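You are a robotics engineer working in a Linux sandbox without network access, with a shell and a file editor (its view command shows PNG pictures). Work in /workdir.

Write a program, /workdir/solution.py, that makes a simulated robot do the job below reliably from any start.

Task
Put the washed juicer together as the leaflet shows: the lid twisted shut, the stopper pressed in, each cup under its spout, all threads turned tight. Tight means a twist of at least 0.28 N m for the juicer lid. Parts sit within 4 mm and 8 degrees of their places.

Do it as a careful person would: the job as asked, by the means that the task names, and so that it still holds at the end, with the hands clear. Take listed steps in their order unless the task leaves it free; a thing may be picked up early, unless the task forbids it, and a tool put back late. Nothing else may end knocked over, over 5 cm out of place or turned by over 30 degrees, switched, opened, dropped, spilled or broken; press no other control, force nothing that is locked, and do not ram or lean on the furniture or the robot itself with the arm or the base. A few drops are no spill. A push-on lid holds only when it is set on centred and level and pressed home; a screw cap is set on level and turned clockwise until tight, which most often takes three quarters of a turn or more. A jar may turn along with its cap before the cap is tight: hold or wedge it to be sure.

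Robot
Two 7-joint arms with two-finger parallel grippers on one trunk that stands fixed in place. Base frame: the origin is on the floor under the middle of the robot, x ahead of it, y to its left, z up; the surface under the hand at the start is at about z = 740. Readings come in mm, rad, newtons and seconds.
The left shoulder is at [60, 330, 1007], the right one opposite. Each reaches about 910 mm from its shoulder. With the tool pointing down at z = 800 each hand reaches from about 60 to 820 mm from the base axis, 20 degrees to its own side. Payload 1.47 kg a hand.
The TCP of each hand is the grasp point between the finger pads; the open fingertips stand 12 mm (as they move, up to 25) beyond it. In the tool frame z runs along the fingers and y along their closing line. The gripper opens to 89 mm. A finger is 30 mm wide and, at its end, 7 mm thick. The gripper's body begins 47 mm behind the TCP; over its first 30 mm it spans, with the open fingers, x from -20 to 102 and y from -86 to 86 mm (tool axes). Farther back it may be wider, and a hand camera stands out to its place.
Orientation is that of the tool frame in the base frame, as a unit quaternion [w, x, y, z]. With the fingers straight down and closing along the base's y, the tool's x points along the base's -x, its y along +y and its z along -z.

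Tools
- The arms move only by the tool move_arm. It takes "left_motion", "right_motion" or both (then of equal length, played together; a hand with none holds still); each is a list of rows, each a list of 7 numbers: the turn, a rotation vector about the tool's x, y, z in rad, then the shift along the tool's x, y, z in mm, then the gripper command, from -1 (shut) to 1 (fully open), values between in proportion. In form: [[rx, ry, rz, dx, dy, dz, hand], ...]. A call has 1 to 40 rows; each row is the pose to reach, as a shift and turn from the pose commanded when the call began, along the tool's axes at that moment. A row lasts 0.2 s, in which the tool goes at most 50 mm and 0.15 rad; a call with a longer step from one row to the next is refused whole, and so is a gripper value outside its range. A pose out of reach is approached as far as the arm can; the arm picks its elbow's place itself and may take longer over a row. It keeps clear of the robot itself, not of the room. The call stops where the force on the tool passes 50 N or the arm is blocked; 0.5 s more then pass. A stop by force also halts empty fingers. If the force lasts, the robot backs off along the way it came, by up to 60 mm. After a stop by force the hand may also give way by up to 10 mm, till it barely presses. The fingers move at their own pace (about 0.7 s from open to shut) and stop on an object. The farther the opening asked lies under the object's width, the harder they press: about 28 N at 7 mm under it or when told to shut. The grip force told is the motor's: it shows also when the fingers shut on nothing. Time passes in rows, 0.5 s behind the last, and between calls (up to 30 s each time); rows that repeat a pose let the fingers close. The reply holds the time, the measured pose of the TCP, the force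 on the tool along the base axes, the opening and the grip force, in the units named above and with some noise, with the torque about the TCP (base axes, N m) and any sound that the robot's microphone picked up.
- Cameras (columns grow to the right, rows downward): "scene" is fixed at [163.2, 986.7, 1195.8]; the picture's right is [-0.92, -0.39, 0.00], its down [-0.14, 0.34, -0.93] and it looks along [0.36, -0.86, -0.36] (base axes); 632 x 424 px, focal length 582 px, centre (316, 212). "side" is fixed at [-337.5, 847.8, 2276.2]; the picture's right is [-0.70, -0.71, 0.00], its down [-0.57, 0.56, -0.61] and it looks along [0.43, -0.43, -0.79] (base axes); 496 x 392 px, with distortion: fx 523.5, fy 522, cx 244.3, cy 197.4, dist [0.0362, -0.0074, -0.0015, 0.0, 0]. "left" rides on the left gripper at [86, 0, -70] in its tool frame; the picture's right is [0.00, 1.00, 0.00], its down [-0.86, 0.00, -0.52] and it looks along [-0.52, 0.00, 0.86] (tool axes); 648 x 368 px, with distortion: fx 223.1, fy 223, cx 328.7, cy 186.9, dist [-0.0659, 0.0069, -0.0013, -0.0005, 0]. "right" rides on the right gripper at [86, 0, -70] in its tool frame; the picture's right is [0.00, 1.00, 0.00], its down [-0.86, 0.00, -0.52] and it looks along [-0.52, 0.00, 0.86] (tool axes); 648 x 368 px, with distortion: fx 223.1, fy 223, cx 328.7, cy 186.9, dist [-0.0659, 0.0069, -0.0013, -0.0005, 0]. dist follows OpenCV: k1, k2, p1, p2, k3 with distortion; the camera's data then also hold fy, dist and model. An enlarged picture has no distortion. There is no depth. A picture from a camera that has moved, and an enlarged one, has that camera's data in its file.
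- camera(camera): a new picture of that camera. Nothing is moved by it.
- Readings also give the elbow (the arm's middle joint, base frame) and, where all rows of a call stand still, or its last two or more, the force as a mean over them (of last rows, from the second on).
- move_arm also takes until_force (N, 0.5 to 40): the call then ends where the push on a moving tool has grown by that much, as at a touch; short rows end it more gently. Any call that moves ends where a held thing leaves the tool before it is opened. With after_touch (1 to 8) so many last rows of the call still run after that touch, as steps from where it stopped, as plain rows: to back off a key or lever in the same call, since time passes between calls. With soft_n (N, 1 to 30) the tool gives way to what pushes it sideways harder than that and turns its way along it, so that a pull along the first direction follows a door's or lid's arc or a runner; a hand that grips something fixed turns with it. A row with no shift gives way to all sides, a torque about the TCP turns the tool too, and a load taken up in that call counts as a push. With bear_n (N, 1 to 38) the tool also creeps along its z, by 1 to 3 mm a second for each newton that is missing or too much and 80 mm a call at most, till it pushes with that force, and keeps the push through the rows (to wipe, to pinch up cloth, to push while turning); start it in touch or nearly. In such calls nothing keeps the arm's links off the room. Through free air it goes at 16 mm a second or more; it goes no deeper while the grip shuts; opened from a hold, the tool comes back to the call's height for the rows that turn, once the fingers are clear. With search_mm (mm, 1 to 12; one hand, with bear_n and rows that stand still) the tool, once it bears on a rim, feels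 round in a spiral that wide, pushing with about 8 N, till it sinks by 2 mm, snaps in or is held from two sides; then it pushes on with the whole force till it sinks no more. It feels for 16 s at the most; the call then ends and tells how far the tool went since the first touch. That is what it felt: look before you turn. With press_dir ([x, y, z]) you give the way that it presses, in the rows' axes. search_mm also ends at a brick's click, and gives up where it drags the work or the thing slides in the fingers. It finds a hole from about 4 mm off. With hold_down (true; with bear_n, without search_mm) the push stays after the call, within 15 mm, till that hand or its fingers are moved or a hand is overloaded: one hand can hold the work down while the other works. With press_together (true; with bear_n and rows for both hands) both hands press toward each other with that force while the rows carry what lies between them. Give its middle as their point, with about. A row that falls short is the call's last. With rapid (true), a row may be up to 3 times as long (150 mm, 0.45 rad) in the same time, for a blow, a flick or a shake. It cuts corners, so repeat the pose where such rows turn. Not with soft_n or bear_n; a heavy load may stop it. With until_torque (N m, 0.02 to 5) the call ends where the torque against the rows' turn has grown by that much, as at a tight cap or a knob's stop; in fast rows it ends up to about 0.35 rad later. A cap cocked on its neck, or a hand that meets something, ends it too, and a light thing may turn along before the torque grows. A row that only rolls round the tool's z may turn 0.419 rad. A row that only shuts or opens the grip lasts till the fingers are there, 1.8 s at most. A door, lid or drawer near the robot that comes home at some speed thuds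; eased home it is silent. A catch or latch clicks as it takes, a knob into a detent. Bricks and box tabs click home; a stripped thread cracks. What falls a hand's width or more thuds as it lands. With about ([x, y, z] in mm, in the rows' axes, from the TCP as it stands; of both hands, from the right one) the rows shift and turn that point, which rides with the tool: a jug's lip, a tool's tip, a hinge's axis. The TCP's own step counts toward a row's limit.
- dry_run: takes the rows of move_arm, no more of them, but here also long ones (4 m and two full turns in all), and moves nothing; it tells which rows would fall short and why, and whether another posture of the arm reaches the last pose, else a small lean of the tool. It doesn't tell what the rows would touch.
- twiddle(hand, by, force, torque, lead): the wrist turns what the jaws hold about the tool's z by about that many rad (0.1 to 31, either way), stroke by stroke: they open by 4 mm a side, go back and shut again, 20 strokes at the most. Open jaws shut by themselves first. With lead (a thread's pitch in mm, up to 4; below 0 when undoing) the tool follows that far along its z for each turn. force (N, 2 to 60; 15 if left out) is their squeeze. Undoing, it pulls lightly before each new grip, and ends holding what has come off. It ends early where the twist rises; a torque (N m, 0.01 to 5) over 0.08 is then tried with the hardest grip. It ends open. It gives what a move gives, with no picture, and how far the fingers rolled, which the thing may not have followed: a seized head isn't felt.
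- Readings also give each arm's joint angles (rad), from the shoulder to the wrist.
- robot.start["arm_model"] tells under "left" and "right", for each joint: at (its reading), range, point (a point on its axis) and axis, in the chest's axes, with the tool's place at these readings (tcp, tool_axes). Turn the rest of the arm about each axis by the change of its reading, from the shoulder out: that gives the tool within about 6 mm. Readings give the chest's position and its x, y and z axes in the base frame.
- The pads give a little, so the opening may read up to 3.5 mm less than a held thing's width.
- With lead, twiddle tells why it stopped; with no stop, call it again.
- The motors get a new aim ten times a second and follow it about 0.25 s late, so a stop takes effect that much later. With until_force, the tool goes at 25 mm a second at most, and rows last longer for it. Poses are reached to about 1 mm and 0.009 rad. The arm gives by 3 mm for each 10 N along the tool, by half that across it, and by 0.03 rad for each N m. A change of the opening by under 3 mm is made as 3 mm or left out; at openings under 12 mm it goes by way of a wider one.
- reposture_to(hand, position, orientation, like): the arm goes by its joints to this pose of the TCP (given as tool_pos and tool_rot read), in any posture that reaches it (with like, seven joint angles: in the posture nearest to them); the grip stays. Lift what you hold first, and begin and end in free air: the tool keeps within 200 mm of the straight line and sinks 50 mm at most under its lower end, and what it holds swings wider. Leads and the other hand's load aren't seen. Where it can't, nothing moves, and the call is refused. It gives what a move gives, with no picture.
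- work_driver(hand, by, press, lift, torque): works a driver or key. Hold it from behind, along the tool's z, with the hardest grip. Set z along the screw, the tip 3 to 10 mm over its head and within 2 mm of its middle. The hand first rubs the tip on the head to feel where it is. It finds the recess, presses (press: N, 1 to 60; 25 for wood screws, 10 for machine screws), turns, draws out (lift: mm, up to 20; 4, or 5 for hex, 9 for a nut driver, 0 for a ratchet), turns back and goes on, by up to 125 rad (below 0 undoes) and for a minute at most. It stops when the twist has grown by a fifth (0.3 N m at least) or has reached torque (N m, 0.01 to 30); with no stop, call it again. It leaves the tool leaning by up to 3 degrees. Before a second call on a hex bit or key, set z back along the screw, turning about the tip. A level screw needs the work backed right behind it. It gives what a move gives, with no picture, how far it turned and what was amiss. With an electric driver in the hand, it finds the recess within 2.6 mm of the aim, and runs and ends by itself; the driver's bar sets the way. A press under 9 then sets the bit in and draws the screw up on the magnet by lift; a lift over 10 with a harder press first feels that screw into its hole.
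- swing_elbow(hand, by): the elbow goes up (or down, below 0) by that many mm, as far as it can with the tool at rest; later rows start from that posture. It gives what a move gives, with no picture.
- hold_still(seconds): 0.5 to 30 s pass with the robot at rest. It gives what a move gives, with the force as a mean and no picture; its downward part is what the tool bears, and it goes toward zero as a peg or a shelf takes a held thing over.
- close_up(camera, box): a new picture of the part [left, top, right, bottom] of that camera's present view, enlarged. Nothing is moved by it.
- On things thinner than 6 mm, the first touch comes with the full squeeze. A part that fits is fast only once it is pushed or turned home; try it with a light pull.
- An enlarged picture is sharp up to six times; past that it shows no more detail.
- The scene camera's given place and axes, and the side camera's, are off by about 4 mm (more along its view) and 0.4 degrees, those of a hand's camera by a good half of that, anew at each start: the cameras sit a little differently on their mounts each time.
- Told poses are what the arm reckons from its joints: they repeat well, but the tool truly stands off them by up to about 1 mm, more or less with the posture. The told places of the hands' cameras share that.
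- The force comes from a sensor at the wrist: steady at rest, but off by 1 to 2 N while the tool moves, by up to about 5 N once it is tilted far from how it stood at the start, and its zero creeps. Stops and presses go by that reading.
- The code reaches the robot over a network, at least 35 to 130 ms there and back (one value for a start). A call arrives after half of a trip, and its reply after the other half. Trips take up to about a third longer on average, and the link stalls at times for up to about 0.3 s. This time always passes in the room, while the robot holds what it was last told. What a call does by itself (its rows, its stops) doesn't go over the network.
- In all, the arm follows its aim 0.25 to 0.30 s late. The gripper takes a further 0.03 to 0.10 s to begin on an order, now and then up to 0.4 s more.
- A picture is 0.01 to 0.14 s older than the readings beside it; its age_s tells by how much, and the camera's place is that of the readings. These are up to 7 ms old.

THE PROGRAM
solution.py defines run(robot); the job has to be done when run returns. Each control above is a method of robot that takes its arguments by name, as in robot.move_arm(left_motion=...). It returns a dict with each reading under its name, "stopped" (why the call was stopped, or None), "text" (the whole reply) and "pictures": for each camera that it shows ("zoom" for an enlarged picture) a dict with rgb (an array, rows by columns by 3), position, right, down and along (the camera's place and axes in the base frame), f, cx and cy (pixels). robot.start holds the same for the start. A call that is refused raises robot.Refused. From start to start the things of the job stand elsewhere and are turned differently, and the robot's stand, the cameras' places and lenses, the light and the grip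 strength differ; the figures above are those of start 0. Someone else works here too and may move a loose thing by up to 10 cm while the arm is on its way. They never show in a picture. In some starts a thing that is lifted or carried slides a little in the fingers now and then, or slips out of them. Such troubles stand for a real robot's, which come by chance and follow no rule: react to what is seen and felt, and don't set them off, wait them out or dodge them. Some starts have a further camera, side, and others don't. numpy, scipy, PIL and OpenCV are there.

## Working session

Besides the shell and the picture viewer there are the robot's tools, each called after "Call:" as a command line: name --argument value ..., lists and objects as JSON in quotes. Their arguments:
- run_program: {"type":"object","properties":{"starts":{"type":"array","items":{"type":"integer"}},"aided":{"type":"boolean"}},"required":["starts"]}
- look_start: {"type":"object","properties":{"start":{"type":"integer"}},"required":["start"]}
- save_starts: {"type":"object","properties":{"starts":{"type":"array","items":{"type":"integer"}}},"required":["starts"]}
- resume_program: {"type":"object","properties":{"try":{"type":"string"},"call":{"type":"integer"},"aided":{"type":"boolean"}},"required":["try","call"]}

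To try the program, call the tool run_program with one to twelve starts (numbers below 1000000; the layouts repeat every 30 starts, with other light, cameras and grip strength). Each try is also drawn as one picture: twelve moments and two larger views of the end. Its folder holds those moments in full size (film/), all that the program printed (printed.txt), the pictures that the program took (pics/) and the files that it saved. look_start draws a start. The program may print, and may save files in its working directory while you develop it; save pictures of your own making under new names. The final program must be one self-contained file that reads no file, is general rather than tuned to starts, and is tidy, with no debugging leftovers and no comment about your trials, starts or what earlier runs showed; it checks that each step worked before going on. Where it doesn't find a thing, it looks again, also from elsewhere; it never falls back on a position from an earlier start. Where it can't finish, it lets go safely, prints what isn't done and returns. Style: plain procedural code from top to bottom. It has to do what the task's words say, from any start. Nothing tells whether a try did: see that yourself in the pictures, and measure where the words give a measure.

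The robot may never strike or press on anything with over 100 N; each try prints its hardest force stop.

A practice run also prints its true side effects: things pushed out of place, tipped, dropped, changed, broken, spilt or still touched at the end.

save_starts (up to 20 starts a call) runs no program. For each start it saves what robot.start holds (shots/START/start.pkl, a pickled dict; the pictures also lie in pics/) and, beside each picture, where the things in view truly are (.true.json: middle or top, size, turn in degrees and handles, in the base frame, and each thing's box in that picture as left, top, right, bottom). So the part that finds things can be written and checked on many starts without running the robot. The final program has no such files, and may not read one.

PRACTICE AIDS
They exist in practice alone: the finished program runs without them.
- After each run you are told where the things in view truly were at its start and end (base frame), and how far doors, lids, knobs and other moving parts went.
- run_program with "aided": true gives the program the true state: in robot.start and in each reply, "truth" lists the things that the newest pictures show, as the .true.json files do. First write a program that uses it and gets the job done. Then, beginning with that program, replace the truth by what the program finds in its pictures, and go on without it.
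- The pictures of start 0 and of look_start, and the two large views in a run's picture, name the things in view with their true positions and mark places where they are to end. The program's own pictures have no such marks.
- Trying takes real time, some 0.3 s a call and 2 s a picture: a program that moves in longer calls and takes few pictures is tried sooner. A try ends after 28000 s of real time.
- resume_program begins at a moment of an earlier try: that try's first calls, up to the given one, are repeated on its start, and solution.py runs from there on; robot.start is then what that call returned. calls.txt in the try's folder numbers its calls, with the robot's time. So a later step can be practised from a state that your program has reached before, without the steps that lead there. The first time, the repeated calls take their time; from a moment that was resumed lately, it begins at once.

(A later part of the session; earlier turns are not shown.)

```bash
cd /workdir; cat src/a_base.py src/b_parts.py
```

```text
"""Put a slow juicer together in the order of its leaflet.

Lengths are in mm and angles in degrees unless a name says otherwise. A pose is
a 4 x 4 matrix. A part's frame lies in the middle of its foot with z up; the
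motor's x points away from its switch and its y towards the pulp side.
"""
import functools
import itertools

import cv2
import numpy as np
from scipy.spatial.transform import Rotation

HANDS = ("left", "right")
OTHER = {"left": "right", "right": "left"}
SIDE = {"left": 1, "right": -1}
UP = np.array([0.0, 0.0, 1.0])
FULL_OPENING = 89.0
TABLE = 740.0
TRAY_FLOOR = 4.0
TIGHT = 0.36
LONGEST_STRETCH = 640.0
CAMERA_PLACE = np.array([86.0, 0.0, -70.0])
CAMERA_AXES = np.array([[0.0, 1.0, 0.0], [-0.855, 0.0, -0.518], [-0.518, 0.0, 0.855]]).T
# Colours next to the worktop's: log red/green, log blue/green and log brightness, then the spread of each.
COLOURS = {"black": (-0.28, 0.37, -1.1, 0.13, 0.15, 0.7), "grey": (-0.31, 0.38, 0.0, 0.13, 0.15, 0.6),
           "white": (-0.25, 0.32, 0.45, 0.13, 0.15, 0.5), "orange": (0.41, -0.52, -0.5, 0.17, 0.33, 0.9),
           "amber": (0.13, -0.46, -0.6, 0.14, 0.3, 0.6), "brown": (0.0, 0.19, -0.7, 0.15, 0.15, 0.6),
           "red": (0.78, 0.26, -0.75, 0.3, 0.2, 0.65), "pitch": (-0.28, 0.38, -2.3, 0.16, 0.18, 0.6)}
GOOD_MARK = 0.33
RANDOM = np.random.default_rng(0)
REST_JOINTS = [0.0, -0.4, 0.0, 2.1, 0.0, 1.4, 0.0]

# What is known at the moment: filled by run() and kept up to date by every step.
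world = {}


class Setback(Exception):
    """A step did not work out; the message says how."""


# ---------------------------------------------------------------- geometry

def unit(vector):
    return vector / np.linalg.norm(vector, axis=-1, keepdims=True)


def wrap(angle):
    return (angle + 180.0) % 360.0 - 180.0


def rotation(vector):
    return Rotation.from_rotvec(vector, degrees=True).as_matrix()


def frame(place=(0, 0, 0), axes=np.eye(3)):
    pose = np.eye(4)
    pose[:3, :3], pose[:3, 3] = axes, place
    return pose


def upright(place=(0, 0, 0), yaw=0.0):
    cos, sin = np.cos(np.radians(yaw)), np.sin(np.radians(yaw))
    return frame(place, [[cos, -sin, 0], [sin, cos, 0], [0, 0, 1]])


def shifted(pose, shift):
    return frame(pose[:3, 3] + shift, pose[:3, :3])


def at_height(pose, z):
    return shifted(pose, UP * (z - pose[2, 3]))


def nudged(pose, change):
    """The pose shifted along and turned about its own axes; several changes give several poses."""
    step = np.zeros((*change.shape[:-1], 4, 4))
    step[..., :3, :3], step[..., :3, 3], step[..., 3, 3] = rotation(change[..., 3:]), change[..., :3], 1
    return pose @ step


def carried(pose, points):
    return np.asarray(points) @ pose[:3, :3].T + pose[:3, 3]


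def inverse(pose):
    return np.linalg.inv(pose)


def bearing(vector):
    return np.degrees(np.arctan2(vector[1], vector[0]))


def yaw_of(pose):
    return bearing(pose[:3, 0])


def lean_of(pose):
    return np.degrees(np.arccos(min(1.0, abs(pose[2, 2]))))


def apart(first, second):
    return np.linalg.norm(first[:3, 3] - second[:3, 3])


def pointing(heading, tilt):
    """Tool axes: fingers down but tilted towards the heading, where the camera is."""
    return rotation(UP * heading) @ rotation([0, -tilt, 0]) @ np.diag([1.0, -1.0, -1.0])


# ---------------------------------------------------------------- the parts

def path(corners, facing=0, spacing=2.5):
    """Edge points along a chain of corners, as rows of place, tangent and the side they are seen from.

    With facing 1 an anticlockwise chain counts only where its outside faces the camera, with -1 only elsewhere.
    """
    rows = []
    for start, end in itertools.pairwise(np.array(corners, float)):
        count, along = max(1, round(np.linalg.norm(end - start) / spacing)), unit(end - start)
        rows += [(*(start + (end - start) * (k + 0.5) / count), *along, *(facing * np.cross(along, UP)))
                 for k in range(count)]
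    return np.array(rows)


def outline(corners, z, facing=0, spacing=2.5):
    return path([(*corner, z) for corner in (*corners, corners[0])], facing, spacing)


def arc(radius, angles, x=0.0, y=0.0):
    return np.c_[x + radius * np.cos(np.radians(angles)), y + radius * np.sin(np.radians(angles))]


def ring(radius, z, facing=0, x=0.0, y=0.0):
    count = int(np.clip(radius * 2, 32, 90))
    return outline(arc(radius / np.cos(np.pi / count), np.arange(count) * 360 / count, x, y), z, facing, 100)


def oblong(half_x, half_y, x=0.0, y=0.0):
    return np.array([(1, 1), (-1, 1), (-1, -1), (1, -1)]) * (half_x, half_y) + (x, y)


def tube(inner, outer, bottom, top, x=0.0, y=0.0):
    return (x, y, inner, outer, bottom, top)


def spots(radius, z, count=8, x=0.0, y=0.0):
    return np.c_[arc(radius, np.arange(count) * 360 / count, x, y), np.full(count, z)]


QUARTER = np.linspace(0, 90, 6)
PLATE = np.vstack([arc(32, QUARTER, 34, 113), arc(32, QUARTER + 90, -34, 113),
                   arc(50, QUARTER + 180, -16, -95), arc(50, QUARTER + 270, 16, -95)])
THREAD = np.arange(0, 361, 6)
CUP = dict(body=[tube(27, 29, 0, 100)], rings=[(26.5, 100, 0), (29, 99.5, -1), (29, 0.5, 1)], flanks=[(29, 4, 96)],
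           entry=14, push=3, grip=dict(width=58, low=62, gap=14))

# body: tubes that fill the part; opaque: those that hide things, if not all do.
# rings (radius, z, facing), flanks (radius, bottom, top) and lines: the edges that pictures show.
# paint: a colour and places where it shows. seat: the part's place on the motor; entry: where it starts to go in.
PARTS = {
    "motor": dict(
        body=[tube(0, 61, 10, 105), tube(0, 57, 105, 125), tube(0, 49, 125, 131), tube(0, 5, 131, 170),
              tube(0, 64, 0, 9, y=80), tube(0, 64, 0, 9, y=-80)],
        rings=[(50, 130, -1), (50, 125, 1), (58, 124.5, 0)], symmetry=360,
        lines=[outline(PLATE, 9.5, -1, 5), outline(PLATE, 0, 1, 5), outline(arc(5.3, np.arange(6) * 60), 170, 0, 1.3),
               ring(32.5, 13, 0, y=105), ring(32.5, 13, 0, y=-105)],
        paint=[("red", spots(57, 122)), ("black", spots(35, 131)), ("orange", spots(2, 129, x=-55))],
        alike=(0, 180)),
    "black cup": dict(CUP, seat=(0, 105, 10), paint=[("pitch", np.r_[spots(10, 100), spots(20, 100)])]),
    "white cup": dict(CUP, seat=(0, -105, 10), paint=[("grey", np.r_[spots(20, 100), spots(27.7, 100)])]),
    "bowl": dict(
        body=[tube(55, 58, 0, 66), tube(0, 17, 10, 24, y=72), tube(0, 17, 10, 24, y=-72),
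              tube(0, 15, 10, 36, y=100), tube(0, 12, 10, 36, y=-98)],
        opaque=[tube(10, 57, 0, 7), *(tube(0, 16, 10, 23, y=y) for y in (70, 80, 90, 99)),
                *(tube(0, 11, 10, 23, y=-y) for y in (65, 75, 85, 95, 104)),
                tube(8, 11, 10, 35, y=-98), *(tube(0, 5.5, 10, 35, x, 100) for x in (-11, -4, 4, 11))],
        rings=[(58, 8, 0), (58, 66, 0), (55, 66, 0), (9, 12, 0)],
        lines=[ring(11.5, 36, -1, y=-98), ring(7.5, 36, 0, y=-98), outline(oblong(16.5, 6, y=100), 36, -1, 2),
               outline(oblong(13.5, 3.5, y=100), 36, 0, 2),
               *(path([(side * half, y - side * 14, 24), (side * half, y + side * 14, 24)], -1, 2)
                 for half, y in ((16, 76), (11, -76)) for side in (1, -1))],
        paint=[("black", np.r_[spots(8, 24, 4, y=82), spots(6, 24, 4, y=-80)])],
        seat=(0, 0, 125), entry=170, push=8, twist=4, symmetry=360, alike=(0, 180),
        grip=dict(wall=56.5, width=4, low=42, gap=16, tilts=(0,), headings=(-30, -15, 0, 15, 30))),
    "seal": dict(
        body=[tube(7.5, 16, 0, 9)], rings=[(7.5, 9, 0), (16, 9, 0)], paint=[("orange", spots(12, 9))],
        seat=(0, 0, 137), entry=170, push=25, grip=dict(width=32, low=1, gap=12)),
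    "stopper": dict(
        body=[tube(0, 7, 0, 9), tube(0, 11, 9, 26)], opaque=[tube(0, 7, 0, 9), tube(0, 11, 10, 24)],
        rings=[(11, 24.5, -1), (11, 10.5, 1), (7, 2, 1)], flanks=[(11, 11, 23)],
        paint=[("orange", np.r_[spots(3, 26, 4), spots(8, 26)])],
        seat=(0, -98, 152), entry=161, push=28, held_down=True, grip=dict(width=22, low=12, gap=12)),
    "gate": dict(
        body=[tube(0, 6, 0, 36, x=x) for x in (-7, 0, 7)], opaque=[tube(0, 6, 22, 34, x=x) for x in (-7, 0, 7)],
        lines=[outline(oblong(13, 6), 35, -1, 1.3), outline(oblong(13, 6), 21, 1, 1.3)],
        paint=[("orange", [(*corner, 36) for corner in (*oblong(10, 3), *oblong(3, 3))])],
        seat=(0, 100, 149), entry=161, push=8, symmetry=180, held_down=True,
        grip=dict(width=12, across=26, low=22, gap=12, headings=(0, 90, 180, 270))),
    "cage": dict(
        body=[tube(50, 54, 55, 65), tube(41, 54, 0, 4)], rings=[(54, 65, 0), (50, 65, 0), (54, 4, 0), (40, 4, 0)],
        lines=[path([(x, y, 10), (x, y, 50)], 0, 4) for x, y in (*oblong(51, 3.5), *oblong(3.5, 51))],
        paint=[("white", np.r_[spots(52, 65), spots(47, 4)]),
               ("orange", [(51 * side, 5.5 * side, z) for side in (1, -1) for z in (15, 25, 35, 45)])], alike=(0, 90),
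        seat=(0, 0, 137), entry=191, push=6, symmetry=180,
        grip=dict(wall=52, width=5, low=55.5, gap=14,
                  headings=(30, 45, 60, 120, 135, 150, 210, 225, 240, 300, 315, 330))),
    "strainer": dict(
        body=[tube(46, 48, 48, 76), tube(40, 44, 30, 48), tube(35, 39, 15, 30), tube(31, 34, 0, 15)],
        rings=[(46, 76, 0), (48.5, 76, -1), (46, 47, -1), (48.5, 46, 1), (28.5, 5, 0)],
        paint=[("amber", np.r_[spots(47, 76, 12), spots(45.5, 66, 12)])],
        seat=(0, 0, 137), entry=202, push=6, grip=dict(wall=46.5, width=4, low=66.5, gap=14)),
    "auger": dict(
        body=[tube(0, 24, 8, 62), tube(0, 19, 0, 66), tube(0, 10, 66, 81)], opaque=[tube(0, 19, 0, 66), tube(0, 10, 66, 80)],
        rings=[(10, 80.3, 0), (19, 66, 0)],
        lines=[path(np.c_[arc(25, -90 - THREAD), 62 - THREAD * 17 / 360]), path([(0, -19, 64), (0, -25, 63)], 0, 0.6)],
        paint=[("brown", spots(16, 66, 12))],
        seat=(0, 0, 146), entry=170, push=8, twist=33, symmetry=360, grip=dict(width=20, low=67.5, gap=14)),
    "lid": dict(
        body=[tube(0, 61.5, 0, 53), tube(18.5, 22, 53, 108)], opaque=[tube(24, 59, 49, 52)],
        rings=[(62, 51.5, 0), (19, 107.5, 0), (22, 107.5, 0), (62, 12, 1), (61.5, 0, 1), (22, 53, 1)], flanks=[(22, 58, 104)],
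        paint=[("grey", np.r_[spots(36, 53), spots(52, 53)])],
        seat=(0, 0, 181), entry=191, push=5, thread=5, grip=dict(width=44, low=58, gap=14)),
    "hopper": dict(
        body=[tube(18.5, 26.5, 0, 21), tube(28, 37, 21, 31), tube(38, 48, 31, 42)],
        opaque=[tube(20, 26, 0, 17), tube(28, 34, 17, 25), tube(35, 41, 25, 32), tube(42, 47, 32, 39)],
        rings=[(49.5, 41, 0), (24, 18, 0), (19, 18, 0)], paint=[("black", np.r_[spots(30, 24), spots(43, 37)])],
        seat=(0, 0, 273), entry=289, push=8, grip=dict(funnel=(48, 41), width=4, gap=16, tilts=(45,))),
    "pusher": dict(
        body=[tube(0, 17, 0, 56), tube(0, 22, 56, 60), tube(0, 13, 60, 92)],
        opaque=[tube(0, 17, 0, 56), tube(0, 22, 57, 59), tube(0, 13, 60, 88)],
        rings=[(22, 59.5, -1), (22, 57, 1), (13, 88.5, 0), (17, 1, 1)], flanks=[(13, 63, 86), (17.2, 3, 54)],
        paint=[("red", np.r_[spots(7, 92, 4), spots(18, 60)])],
        seat=(0, 0, 238), entry=295, push=6, grip=dict(width=26, low=65, gap=12)),
}
ORDER = list(PARTS)[1:]


def height_of(name):
    return max(piece[5] for piece in PARTS[name]["body"])


def radius_of(name):
    return max(np.hypot(piece[0], piece[1]) + piece[3] for piece in PARTS[name]["body"])


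@functools.cache
def edges_of(name):
    return np.vstack([ring(*each) for each in PARTS[name].get("rings", [])] + PARTS[name].get("lines", []))


@functools.cache
def hull_of(name):
    """Points on the outside of a part."""
    return np.vstack([spots(outer, z, 24, x, y) for x, y, _, outer, *ends in PARTS[name]["body"] for z in ends])


def seat_of(name):
    """Where a part belongs; the spouts' parts go with the bowl, which has some play on the motor."""
    base = world["poses"]["motor"]
    if PARTS[name].get("held_down") and "bowl" in world["fitted"]:
        base = pose_of("bowl") @ inverse(frame(PARTS["bowl"]["seat"]))
    return base @ frame(PARTS[name]["seat"])


def pose_of(name):
    """Where a part is; fitted parts ride on the motor."""
    if name in world["fitted"]:
        return world["poses"]["motor"] @ world["fitted"][name]
    return world["poses"][name]


def columns(without=()):
    """The things around as rows of x, y, inner radius, outer radius and top."""
    rows = [(*world["holder"][:2], 0, 60, np.inf)] if world["holder"] is not None else []
    for name in set(world["poses"]) - set(without):
        for x, y, inner, outer, _, top in PARTS[name]["body"]:
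            place = carried(pose_of(name), (x, y, top))
            rows.append((place[0], place[1], inner, outer, place[2]))
    return np.array(rows).reshape(-1, 5)
```

```bash
cd /workdir; cat src/c_plan.py src/d_move.py
```

```text
# ---------------------------------------------------------------- reach, room and grips

def shoulder(hand):
    return np.array([60.0, 330.0 * SIDE[hand], 1007.0])


def azimuth(hand, place):
    return bearing(place[:2] - shoulder(hand)[:2])


def fingertip(opening):
    """How far the fingertips stand beyond the TCP."""
    return np.sqrt(55.0 ** 2 - (opening / 2 - 9) ** 2) - 30.0


def gripper_points(opening):
    """Points on the outside of the gripper and the wrist, in the tool frame."""
    tip, half, knuckle = fingertip(opening), opening / 2, 56 + 0.36 * opening
    slices = [(tip, half, half + 7), (tip - 9, half, half + 8), (tip - 18, half, half + 14),
              (tip - 30, half, half + 14), (tip - 45, half, half + 24), (-45, half, knuckle), (-65, half, knuckle)]
    points = [(x, side * y, z) for z, near, far in slices for y in np.linspace(near, far, 4)
              for x in (-15, 0, 15) for side in (-1, 1)]
    for xs, y, zs in (((-25, 0, 30), 52, (-47, -80)), ((-58,), 40, (-80, -120)), ((60, 85, 110), 25, (-60, -95)),
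                      ((-60, 0, 60), 55, (-160, -250))):
        points += list(itertools.product(xs, np.linspace(-y, y, 5), zs))
    return np.array(points)


def room(points, things):
    """The least gap between these points and the things."""
    away = np.hypot(points[:, :1] - things[:, 0], points[:, 1:2] - things[:, 1])
    beside = np.maximum(np.where(things[:, 2] > 0, things[:, 2] - away, -np.inf), away - things[:, 3])
    return np.maximum(beside, points[:, 2:] - things[:, 4]).min(initial=np.inf)


def arm_shape(hand, pose):
    """The distance from shoulder to wrist and the forearm's direction, with the elbow up."""
    along = pose[:3, 2]
    flange = pose[:3, 3] - 247 * along - shoulder(hand)
    forearm = unit(flange)
    for _ in range(3):
        wrist = flange - 76 * unit(forearm - along * (forearm @ along))
        stretch = np.linalg.norm(wrist)
        cosine = (stretch ** 2 + 351.0 ** 2 - 298.0 ** 2) / (2 * 351.0 * stretch)
        dip = np.arccos(np.clip(cosine, -1, 1)) + 0.22
        forearm = unit(wrist) * np.cos(dip) - unit(UP - wrist * wrist[2] / stretch ** 2) * np.sin(dip)
    return stretch, forearm


def strain(hand, pose):
    """How awkward a tool pose is for the arm; infinite if it is out of reach."""
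    stretch, forearm = arm_shape(hand, pose)
    bend = np.degrees(np.arccos(forearm @ pose[:3, 2]))
    bent_back = pose[:3, 2] @ unit(UP - forearm * forearm[2])
    roll = abs(wrap(yaw_of(pose) - azimuth(hand, pose[:3, 3])))
    if not 230 < stretch < LONGEST_STRETCH or not 15 < bend < 130 or roll > 135 or bent_back > 0.15:
        return np.inf
    return ((max(0, stretch - 605) / 30) ** 2 + (max(0, 320 - stretch) / 60) ** 2
            + (max(0, 35 - bend) / 12) ** 2 + (roll / 90) ** 4 + (roll / 120) ** 2)


def within_reach(hand, pose):
    """The pose, drawn towards the shoulder at the same height if it is too far out."""
    for _ in range(3):
        excess = max(0.0, arm_shape(hand, pose)[0] - LONGEST_STRETCH)
        pose = shifted(pose, unit((shoulder(hand) - pose[:3, 3]) * (1, 1, 0)) * excess)
    return pose


def grasp_in_part(name, tilt, side):
    """The tool's pose in the part's frame for a grip with heading 0."""
    grip = PARTS[name]["grip"]
    axes = pointing(0, tilt)
    tip = fingertip(grip["width"])
    cos, sin = np.cos(np.radians(tilt)), np.sin(np.radians(tilt))
    if "funnel" in grip:
        radius, z = grip["funnel"]
        axes = axes @ rotation(UP * 90 * side)
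        return frame(np.array([-radius, 0, z]) + axes[:, 2] * (20 - tip), axes)
    if "wall" in grip:
        low = grip["low"] - 14 * sin
        corner = (-15 * cos + (height_of(name) - low) * sin / cos / 2, side * grip["wall"], low)
    else:
        corner = (-max(15 * cos - 25 * sin, 4), 0, grip["low"])
    return frame(corner - axes @ (-15, 0, tip), axes)


def passing_height(name, place):
    """The height at which a part's foot passes over all that stands around a place."""
    things = columns(without=[name])
    near = np.hypot(*(things[:, :2] - place[:2]).T) < things[:, 3] + radius_of(name) + 25
    return things[near, 4].max(initial=world["table"] + 25) + 12


def rim_point(name):
    """Where the free hand holds the bowl down while this part goes into its spout."""
    return carried(pose_of("bowl"), (0, -56.5 * np.sign(PARTS[name]["seat"][1]), height_of("bowl")))


def end_cost(hand, name, pose, grasp, opening, things, wanted):
    """The cost of holding a part at this pose and straight above it."""
    tool_pose = pose @ grasp
    cost = strain(hand, tool_pose)
    if cost < np.inf:
        cost += strain(hand, at_height(pose, passing_height(name, pose[:3, 3])) @ grasp)
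    if cost < np.inf:
        gap = room(carried(tool_pose, gripper_points(opening)), things)
        cost += np.inf if gap < wanted - 8 else (max(0, wanted - gap) / 3) ** 2
    return cost


def plan_grip(name, hands=HANDS):
    """The best hand, its grasp in the part's frame, the part's width there and its turn on the seat."""
    part, grip = PARTS[name], PARTS[name]["grip"]
    source, seat = world["poses"][name], seat_of(name)
    if "symmetry" not in part:
        source = upright(source[:3, 3], 0)
    things = at_seat = columns(without=[name])
    if part.get("held_down"):
        at_seat = np.vstack([things, [*rim_point(name)[:2], 0, 70, np.inf]])
    if "wall" in grip:
        at_seat = things[:0]
    if apart(source, seat) < 20:
        things = at_seat
    headings = grip.get("headings", range(0, 360, 15))
    turns = range(0, 360, part.get("symmetry", 15))
    sides = (1, -1) if "wall" in grip or "funnel" in grip else (1,)
    best = (np.inf, None)
    for hand, tilt, side in itertools.product(hands, grip.get("tilts", range(0, 51, 5)), sides):
        base = tilt / 6.0 + (tilt / 20.0) ** 2 + 2 * (SIDE[hand] * (source[1, 3] - seat[1, 3]) < 0)
        if SIDE[hand] * part["seat"][1] < 0 or base > best[0]:
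            continue
        level = grasp_in_part(name, tilt, side)
        setting = {}
        for heading in headings:
            crosswise = "across" in grip and heading % 180 == 90
            width = grip["across"] if crosswise else grip["width"]
            grasp = upright(yaw=heading) @ level
            taking = base + 3 * crosswise + end_cost(hand, name, source, grasp, width + grip["gap"], things, 12)
            for turn in turns if taking < best[0] else ():
                key = (heading + turn) % 360
                if key not in setting:
                    setting[key] = end_cost(hand, name, seat, upright(yaw=key) @ level, width + 8, at_seat, 8)
                if taking + setting[key] < best[0]:
                    in_part = inverse(world["poses"][name]) @ source @ grasp
                    best = (taking + setting[key], dict(hand=hand, grasp=in_part, width=width, cost=taking + setting[key],
                                                        turn=turn + yaw_of(world["poses"][name]) - yaw_of(source)))
    return best[1]


def view_pose(hand, target, axes, distance):
    """A reachable tool pose near these axes from which the hand's camera looks at the target."""
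    outward = upright(yaw=azimuth(hand, target))[:3, 1]
    things, points = columns(), gripper_points(FULL_OPENING)
    options = []
    for extra in range(-30, 61, 5):
        tilted = rotation(-outward * extra) @ axes
        for away in range(int(distance), 500, 20):
            pose = frame(target - tilted @ (CAMERA_PLACE + CAMERA_AXES[:, 2] * away), tilted)
            if room(carried(pose, points), things) > 25:
                break
        options.append((strain(hand, pose) + abs(extra) / 8 + (away - distance) / 60, extra, pose))
    return within_reach(hand, min(options, key=lambda option: option[:2])[2])


# ---------------------------------------------------------------- moving

def call(control, **arguments):
    reply = getattr(world["robot"], control)(**arguments)
    if "left_tool_pos" in reply:
        world["reading"] = reply
    return reply


def tool(hand):
    w, x, y, z = world["reading"][hand + "_tool_rot"]
    return frame(world["reading"][hand + "_tool_pos"], Rotation.from_quat([x, y, z, w]).as_matrix())


def opening(hand):
    return world["reading"][hand + "_opening"]


def play(hand, poses, **options):
    """Send the tool through these poses in one call."""
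    back = inverse(tool(hand))
    command = 2 * world["asked"][hand] / FULL_OPENING - 1
    rows = [[*Rotation.from_matrix((back @ pose)[:3, :3]).as_rotvec(), *(back @ pose)[:3, 3], command] for pose in poses]
    reply = call("move_arm", **{hand + "_motion": np.array(rows).tolist()}, **options)
    if "left the tool" in reply["text"] and world["holding"][hand]:
        raise Setback("it slipped out of the fingers")
    return reply


def between(hand, start, goal, step):
    """Poses on the straight way; the tool rolls the way round that keeps its camera outward."""
    rolls = [azimuth(hand, pose[:3, 3]) + wrap(yaw_of(pose) - azimuth(hand, pose[:3, 3])) for pose in (start, goal)]
    first, last = (rotation(-UP * roll) @ pose[:3, :3] for roll, pose in zip(rolls, (start, goal)))
    lean = Rotation.from_matrix(last @ first.T).as_rotvec(degrees=True)
    count = int(max(apart(start, goal) / step, (abs(rolls[1] - rolls[0]) + np.linalg.norm(lean)) / 7.5)) + 1
    return [frame(start[:3, 3] + (goal[:3, 3] - start[:3, 3]) * part,
                  rotation(UP * (rolls[0] + (rolls[1] - rolls[0]) * part)) @ rotation(lean * part) @ first)
            for part in np.arange(1, count + 1) / count]


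def raise_elbow(hand):
    """Bring the elbow back up if it has sagged to one side."""
    pose = tool(hand)
    across = unit(np.cross(UP, pose[:3, 3] - 247 * pose[:3, 2] - shoulder(hand))) * SIDE[hand]
    outward = across @ (world["reading"][hand + "_elbow"] - shoulder(hand))
    if not -110 < outward < 55:
        call("swing_elbow", hand=hand, by=300)


def follow(hand, poses):
    if apart(tool(hand), poses[-1]) > 100:
        raise_elbow(hand)
    for first in range(0, len(poses), 40):
        reply = play(hand, poses[first:first + 40])
        if reply["stopped"] or apart(tool(hand), poses[first:first + 40][-1]) > 15:
            raise Setback(f"the {hand} arm did not get where it was sent")


def move(hand, goal, step=38.0, exact=False):
    """Go straight to a pose through free air."""
    follow(hand, between(hand, tool(hand), goal, step))
    for _ in range(2):
        if exact and apart(tool(hand), goal) > 0.3:
            play(hand, between(hand, tool(hand), goal, step))


def travel(hand, goal):
    """Go to a pose over all that stands on the way."""
    start, name = tool(hand), world["holding"][hand]
    things = columns(without=[name])
    way = [start] + between(hand, start, goal, 30)
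    points = gripper_points(opening(hand))
    if name:
        points = np.vstack([points, carried(world["load"], hull_of(name))])
    solid = things[np.isfinite(things[:, 4])] * (1, 1, 0, 1, 1)
    height = min(start[2, 3], goal[2, 3])
    for pose in way:
        while room(carried(at_height(pose, height), points), solid) < 12:
            height += 5
    corners = [start, at_height(start, max(height, start[2, 3])), at_height(goal, max(height, goal[2, 3])), goal]
    for first, last in zip(corners, corners[1:]):
        if not np.allclose(first, last, atol=0.01):
            poses = between(hand, first, last, 38.0)
            follow(hand, [within_reach(hand, pose) for pose in poses])


def set_grip(hand, width):
    world["asked"][hand] = width
    play(hand, [tool(hand)])
    return opening(hand)


def rest(hand):
    """Draw the empty hand back out of the other one's way, into its usual posture."""
    goal = frame((260, 375 * SIDE[hand], 1130), pointing(0, 0))
    facing_back = abs(wrap(yaw_of(tool(hand)) - azimuth(hand, tool(hand)[:3, 3]))) > 140
    if apart(tool(hand), goal) > 20 and not facing_back:
        travel(hand, goal)
    if np.abs(np.subtract(world["reading"][hand + "_joint angles"], REST_JOINTS)).max() > 0.9:
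        x, y, z, w = Rotation.from_matrix(goal[:3, :3]).as_quat()
        call("reposture_to", hand=hand, position=goal[:3, 3].tolist(), orientation=[w, x, y, z], like=REST_JOINTS)


def load_on(hand):
    """The force and the torque on the tool, read while it stands still."""
    reply = call("hold_still", seconds=0.5)
    return np.array(reply[hand + "_mean force"]), np.array(reply[hand + "_ft_torque"])


def feel_way(hand, shift, step, force):
    """Shift the tool in short steps until something pushes back; tells whether something did."""
    goal = shifted(tool(hand), shift)
    poses = between(hand, tool(hand), goal, step)
    return any(play(hand, poses[first:first + 40], until_force=force)["stopped"] for first in range(0, len(poses), 40))


def bear(hand, poses, force, **options):
    """Go through these poses while pushing straight down."""
    return play(hand, poses, bear_n=force, press_dir=(-tool(hand)[2, :3]).tolist(), **options)


def unload(hand, free):
    """Give way until the force on the tool is what it was in free air."""
    for _ in range(5):
        force = load_on(hand)[0] - free
        if np.linalg.norm(force) < 2.0:
            return
        along = tool(hand)[:3, 2]
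        play(hand, [shifted(tool(hand), 0.17 * (force + along * (force @ along)))])
```

```bash
cd /workdir; cat src/e_see.py
```

```text
# ---------------------------------------------------------------- seeing
# A model is a dict of part names and their poses in one frame.

def make_view(hand, picture, distance):
    """A picture with all that is needed to hold models against it."""
    image = cv2.GaussianBlur(np.sqrt(picture["rgb"].astype(np.float32) + 6), (0, 0), max(1.0, 0.3 * picture["f"] / distance))
    red, green, blue = 2 * np.log(image).transpose(2, 0, 1)
    return dict(hand=hand, camera=tool(hand) @ world["mount"][hand], image=image, fields={},
                colours=np.dstack([red - green, blue - green, (red + green + blue) / 3]),
                noise=np.median(np.linalg.norm(image[2:] - image[:-2], axis=2)) + 0.03,
                focal=picture["f"], centre=np.array([picture["cx"], picture["cy"]]),
                grippers=[(tool(each), opening(each)) for each in HANDS])


def look(hand, points):
    """An enlarged picture of these points from the hand's camera."""
    local = carried(inverse(tool(hand) @ world["mount"][hand]), points)
    rays = local[:, :2] / np.maximum(local[:, 2:], 20)
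    rays *= 1 - 0.06 * np.minimum((rays ** 2).sum(axis=1, keepdims=True), 2.2)
    lens = world["lens"][hand]
    pixels = rays * lens["f"] + (lens["cx"], lens["cy"])
    size = np.array(lens["rgb"].shape[1::-1])
    low = np.clip(pixels.min(axis=0) - 4, 0, size - 30)
    high = np.clip(pixels.max(axis=0) + 4, low + 30, size)
    reply = call("close_up", camera=hand, box=[int(value) for value in (*low, *high)])
    return make_view(hand, reply["pictures"]["zoom"], local[:, 2].mean())


def worktop_colour(views):
    """The colour of the worktop, the warmest large surface; it stands in for a white balance."""
    colours = np.vstack([view["colours"][::4, ::4].reshape(-1, 3) for view in views])
    by_warmth = colours[np.argsort(colours[:, 0] - colours[:, 1])]
    return np.median(by_warmth[int(0.65 * len(colours)):int(0.88 * len(colours))], axis=0)


def project(view, points, poses=np.eye(4), tangents=None):
    """The pixels of a model's points at one or many poses; with tangents also the directions across them."""
    into = (inverse(view["camera"]) @ poses).astype(np.float32)
    axes = np.swapaxes(into[..., :3, :3], -1, -2)
    local = np.asarray(points, np.float32) @ axes + into[..., None, :3, 3]
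    rays = local[..., :2] / np.maximum(local[..., 2:], 1)
    pixels = rays * np.float32(view["focal"]) + view["centre"].astype(np.float32)
    if tangents is None:
        return pixels
    along = tangents.astype(np.float32) @ axes
    along = unit(along[..., :2] - rays * along[..., 2:] + 1e-6)
    return pixels, along[..., ::-1] * np.float32((1, -1))


def sample(image, pixels):
    """The image's values at these pixels; zero outside it."""
    flat = pixels.reshape(-1, 2).astype(np.float32)
    grid = np.resize(flat, (len(flat) // 1000 + 1, 1000, 2))
    values = cv2.remap(image, grid, None, cv2.INTER_LINEAR).reshape(-1, image.shape[2])
    return values[:len(flat)].reshape(*pixels.shape[:-1], image.shape[2])


def in_picture(view, pixels):
    return ((pixels > 5) & (pixels < np.array(view["image"].shape[1::-1]) - 6)).all(axis=-1)


def unhidden(view, points, things):
    """Which points the camera sees past the grippers and past these things, a model in the base frame."""
    eye = view["camera"][:3, 3]
    shown = in_picture(view, project(view, points))
    steps = np.minimum(np.arange(1.5, 260, 2.0), np.linalg.norm(eye - points[shown], axis=1, keepdims=True))
    rays = points[shown, None] + unit(eye - points[shown])[:, None] * steps[..., None]
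    blocked = np.zeros(rays.shape[:2], bool)
    for pose, width in view["grippers"]:
        x, y, z = (carried(inverse(pose), rays) - (0, 0, fingertip(width))).transpose(2, 0, 1)
        blocked |= (abs(x) < 17) & (abs(y) > width / 2 - 1) & (abs(y) < width / 2 + 10 - z / 4) & (z < 1) & (z > -50)
        blocked |= (abs(x) < 24) & (abs(y) < 60 + 0.36 * width) & (z < -47) & (z > -300)
    for name, pose in things.items():
        local = carried(inverse(pose), rays)
        for x, y, inner, outer, bottom, top in PARTS[name].get("opaque", PARTS[name]["body"]):
            level = (local[..., 2] > bottom) & (local[..., 2] < top - 0.3)
            away = np.hypot(local[level, 0] - x, local[level, 1] - y)
            blocked[level] |= (away >= inner) & (away < outer - 0.3)
    shown[shown] = ~blocked.any(axis=1)
    return shown


def flank_edges(eye, radius, bottom, top):
    """The two lines along which an upright cylinder stands out as seen from the eye."""
    spread = np.degrees(np.arccos(radius / max(np.hypot(*eye[:2]), radius)))
    corners = arc(radius, bearing(eye) + np.array([spread, -spread])) if spread > 45 else []
    return [path([(*corner, bottom), (*corner, top)], 0, 3) for corner in corners]


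def features(view, model, pose, others, ball=(0, 0, 0, np.inf)):
    """What shows of a model within a ball, in its own frame: edge points, and painted spots with their colours."""
    things = {**others, **{name: pose @ place for name, place in model.items()}}
    edges, paints = [], []
    for name, place in model.items():
        eye = carried(inverse(pose @ place), view["camera"][:3, 3])
        own = np.vstack([edges_of(name), *(edge for each in PARTS[name].get("flanks", []) for edge in flank_edges(eye, *each))])
        own = own[np.sum(own[:, 6:] * (eye - own[:, :3]), axis=1) >= 0]
        edges.append(np.c_[carried(place, own[:, :3]), own[:, 3:6] @ place[:3, :3].T])
        paints += [(*point, *COLOURS[colour]) for colour, points in PARTS[name]["paint"] for point in carried(place, points)]
    near = [rows[np.linalg.norm(rows[:, :3] - ball[:3], axis=1) < ball[3]] for rows in (np.vstack(edges), np.array(paints))]
    return [rows[unhidden(view, carried(pose, rows[:, :3]), things)] for rows in near]


def edge_field(view, blur):
    """The direction of the picture's edges at twice its angle, as vectors that are short where there is none."""
    blur = max(0.6, round(blur * 2) / 2)
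    if blur not in view["fields"]:
        dy, dx = np.gradient(view["image"], axis=(0, 1))
        xx, yy, xy = (cv2.GaussianBlur((a * b).sum(axis=2), (0, 0), blur) for a, b in ((dx, dx), (dy, dy), (dx, dy)))
        field = np.dstack([xx - yy, 2 * xy]) / (xx + yy + 2 * view["noise"] ** 2 + (xx + yy).mean() * 0.3)[..., None]
        view["fields"][blur] = field.astype(np.float32)
    return view["fields"][blur]


def likeness(view, edges, paints, poses, grain):
    """How well the edges and the colours of a view agree with a model at each pose: two values from 0 to 1."""
    shape, colour = np.zeros(len(poses)), np.full(len(poses), 0.7)
    if len(edges):
        distance = np.linalg.norm(carried(poses[len(poses) // 2], edges[:, :3].mean(axis=0)) - view["camera"][:3, 3])
        pixels, across = project(view, edges[:, :3], poses, edges[:, 3:6])
        found = sample(edge_field(view, 0.5 * grain * view["focal"] / distance), pixels)
        x, y = across[..., 0], across[..., 1]
        shape = (found[..., 0] * (x * x - y * y) + found[..., 1] * 2 * x * y).mean(axis=1)
    if len(paints) > 2:
        off = sample(view["colours"], project(view, paints[:, :3], poses)) - world["worktop"][view["hand"]] - paints[:, 3:6]
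        colour = np.exp(-0.5 * ((off / paints[:, 6:]) ** 2).sum(axis=2)).mean(axis=1)
    return shape, colour


def match_edges(view, edges, pose, reach):
    """For each edge point, the nearest strong edge of the picture within reach across it."""
    pixels, across = project(view, edges[:, :3], pose, edges[:, 3:6])
    scale = view["focal"] / carried(inverse(view["camera"]) @ pose, edges[:, :3])[:, 2]
    widths = np.maximum(reach * scale, 1.6)[:, None]
    steps = np.arange(-np.ceil(widths.max()) - 1.5, np.ceil(widths.max()) + 1.6, 0.5)
    line = pixels[:, None] + across[:, None] * steps[:, None]
    profile = sum(sample(view["image"], line + across[:, None, ::-1] * (aside, -aside)) for aside in (-2, 0, 2)) / 3
    slope = np.linalg.norm(profile[:, 4:] - profile[:, :-4], axis=2) / view["noise"]
    before, here, after, steps = slope[:, :-2], slope[:, 1:-1], slope[:, 2:], steps[3:-3]
    peaks = (here > before) & (here >= after) & (here > 1.8) & (np.abs(steps) <= widths)
    best = (peaks * np.sqrt(here) * np.exp(-(steps / widths) ** 2)).argmax(axis=1)
    before, here, after, found = (values[np.arange(len(edges)), best] for values in (before, here, after, peaks))
    offset = steps[best] + 0.25 * (before - after) / np.minimum(before - 2 * here + after, -1e-6) * found
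    weight = found * np.minimum(1, np.sqrt(here / 8)) / scale
    return pixels + across * offset[:, None], across * weight[:, None]


def refine(views, shown, pose, spread, change, reaches, mount_spread=np.zeros(6)):
    """Draw a model's edges onto those of the pictures; with a spread for it the camera's mount gives way too.

    The pose may be off by about spread along and about its own axes. Returns its change and the mount's.
    """
    spreads = np.r_[spread, mount_spread]
    values = np.r_[change, np.zeros(6)] / np.maximum(spreads, 1e-9)

    def seen_with(trial):
        return [dict(view, camera=nudged(view["camera"], (trial * spreads)[6:])) for view in views]

    def misses(trial, matches):
        moved = nudged(pose, (trial * spreads)[:6])
        return np.concatenate([np.sum((project(view, edges[:, :3], moved) - aim) * across, axis=1)
                               for view, edges, (aim, across) in zip(seen_with(trial), shown, matches)])

    for reach in reaches:
        matches = [match_edges(view, edges, nudged(pose, (values * spreads)[:6]), reach)
                   for view, edges in zip(seen_with(values), shown)]
        miss = misses(values, matches)
        slopes = np.array([(misses(values + 0.02 * axis, matches) - miss) / 0.02 if size else 0 * miss
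                           for axis, size in zip(np.eye(12), spreads)])
        step = np.zeros(12)
        for _ in range(4):
            weighted = slopes / (1 + ((miss + step @ slopes) / (0.3 * reach)) ** 2)
            step = -np.linalg.solve(weighted @ slopes.T + np.eye(12), weighted @ miss + values)
        values = values + step
    return (values * spreads)[:6], (values * spreads)[6:]


def fit(views, model, pose, spread, others, tries=3000, ball=(0, 0, 0, np.inf)):
    """The pose within about the spread at which a model suits the views best, and how well it does."""
    spread = np.array(spread, float)
    shown = [features(view, model, pose, others, ball) for view in views]
    changes, width = np.zeros((1, 6)), 1.0
    for grain, kept in ((max(1.5, spread[:3].max() / 4), 40), (1.5, 10), (0.8, 1)):
        parents = np.resize(changes, (tries, 6))
        changes = np.vstack([changes, parents + RANDOM.normal(size=(tries, 6)) * spread * width])
        poses = nudged(pose, changes)
        scores = np.mean([np.dot((1, 0.3), likeness(view, edges[::len(edges) // 150 + 1], paints, poses, grain))
                          for view, (edges, paints) in zip(views, shown)], axis=0)
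        scores -= 0.004 * ((changes / np.maximum(spread, 1e-9)) ** 2).sum(axis=1)
        changes, width, tries = changes[np.argsort(-scores)[:kept]], width / 3.5, tries * 2 // 3
    shown = [features(view, model, nudged(pose, changes[0]), others, ball) for view in views]
    if min(len(edges) for edges, _ in shown) < 12:
        return pose, 0.0
    change, _ = refine(views, [edges for edges, _ in shown], pose, spread, changes[0], (1.5, 1.2, 0.9, 0.9))
    pose = nudged(pose, change)
    marks = [likeness(view, edges, paints, pose[None], 0.8) for view, (edges, paints) in zip(views, shown)]
    return pose, min(shape[0] * (0.35 + 0.65 * np.sqrt(colour[0])) for shape, colour in marks)


def fit_standing(views, name, pose, reach, tries=3000):
    """Fit an upright part that may be off by about the reach, and may face the wrong way if its sides look alike."""
    spread = (reach, reach, 1.5, 0, 0, (1 + reach / 2) * ("symmetry" in PARTS[name]))
    found = [fit(views, alone(name), pose @ upright(yaw=yaw), spread, scene(without=[name]), tries)
             for yaw in PARTS[name].get("alike", [0])]
    return max(found, key=lambda each: each[1])


def alone(name):
    return {name: np.eye(4)}


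def stack():
    """The motor with all that is fitted on it."""
    return {"motor": np.eye(4), **world["fitted"]}


def scene(without=()):
    return {name: pose_of(name) for name in world["poses"] if name not in without}


def hunt(views, name):
    """Search whole views for a part that stands somewhere on the worktop; its likeliest poses with their marks."""
    part = PARTS[name]
    rounds = np.vstack([ring(*each) for each in part.get("rings", []) if each[2] <= 0] or [np.zeros((0, 9))])
    paints = np.array([(*point, *COLOURS[colour]) for colour, points in part["paint"] for point in points])
    floor = world["table"] + (0 if name == "motor" else TRAY_FLOOR)
    places = np.stack(np.meshgrid(np.arange(200, 900, 3.0), np.arange(-700, 700, 3.0), floor), -1).reshape(-1, 3)
    peaks = []
    for view in views:
        within = places[in_picture(view, project(view, places + UP * height_of(name)))]
        poses = nudged(np.eye(4), np.c_[within, 0 * within])
        scores = np.dot((1, 0.4), likeness(view, rounds[::len(rounds) // 50 + 1], paints, poses, 3.0))
        for _ in range(5 if len(within) else 0):
            best = scores.argmax()
            peaks.append((scores[best], poses[best], view))
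            scores[np.linalg.norm(within - within[best], axis=1) < 14] = -1
    found = []
    for _, pose, view in sorted(peaks, key=lambda peak: -peak[0])[:7]:
        if "symmetry" in part:
            changes = RANDOM.normal(size=(3000, 6)) * (2, 2, 0, 0, 0, 0)
            changes[:, 5] = (np.arange(3000) / 3000 - 0.5) * part["symmetry"]
            edges, poses = edges_of(name), nudged(pose, changes)
            pose = poses[np.dot((1, 0.3), likeness(view, edges[::len(edges) // 150 + 1], paints, poses, 2.0)).argmax()]
        found.append(fit_standing([view], name, pose, 2, 200))
    return sorted(found, key=lambda each: -each[1])
```

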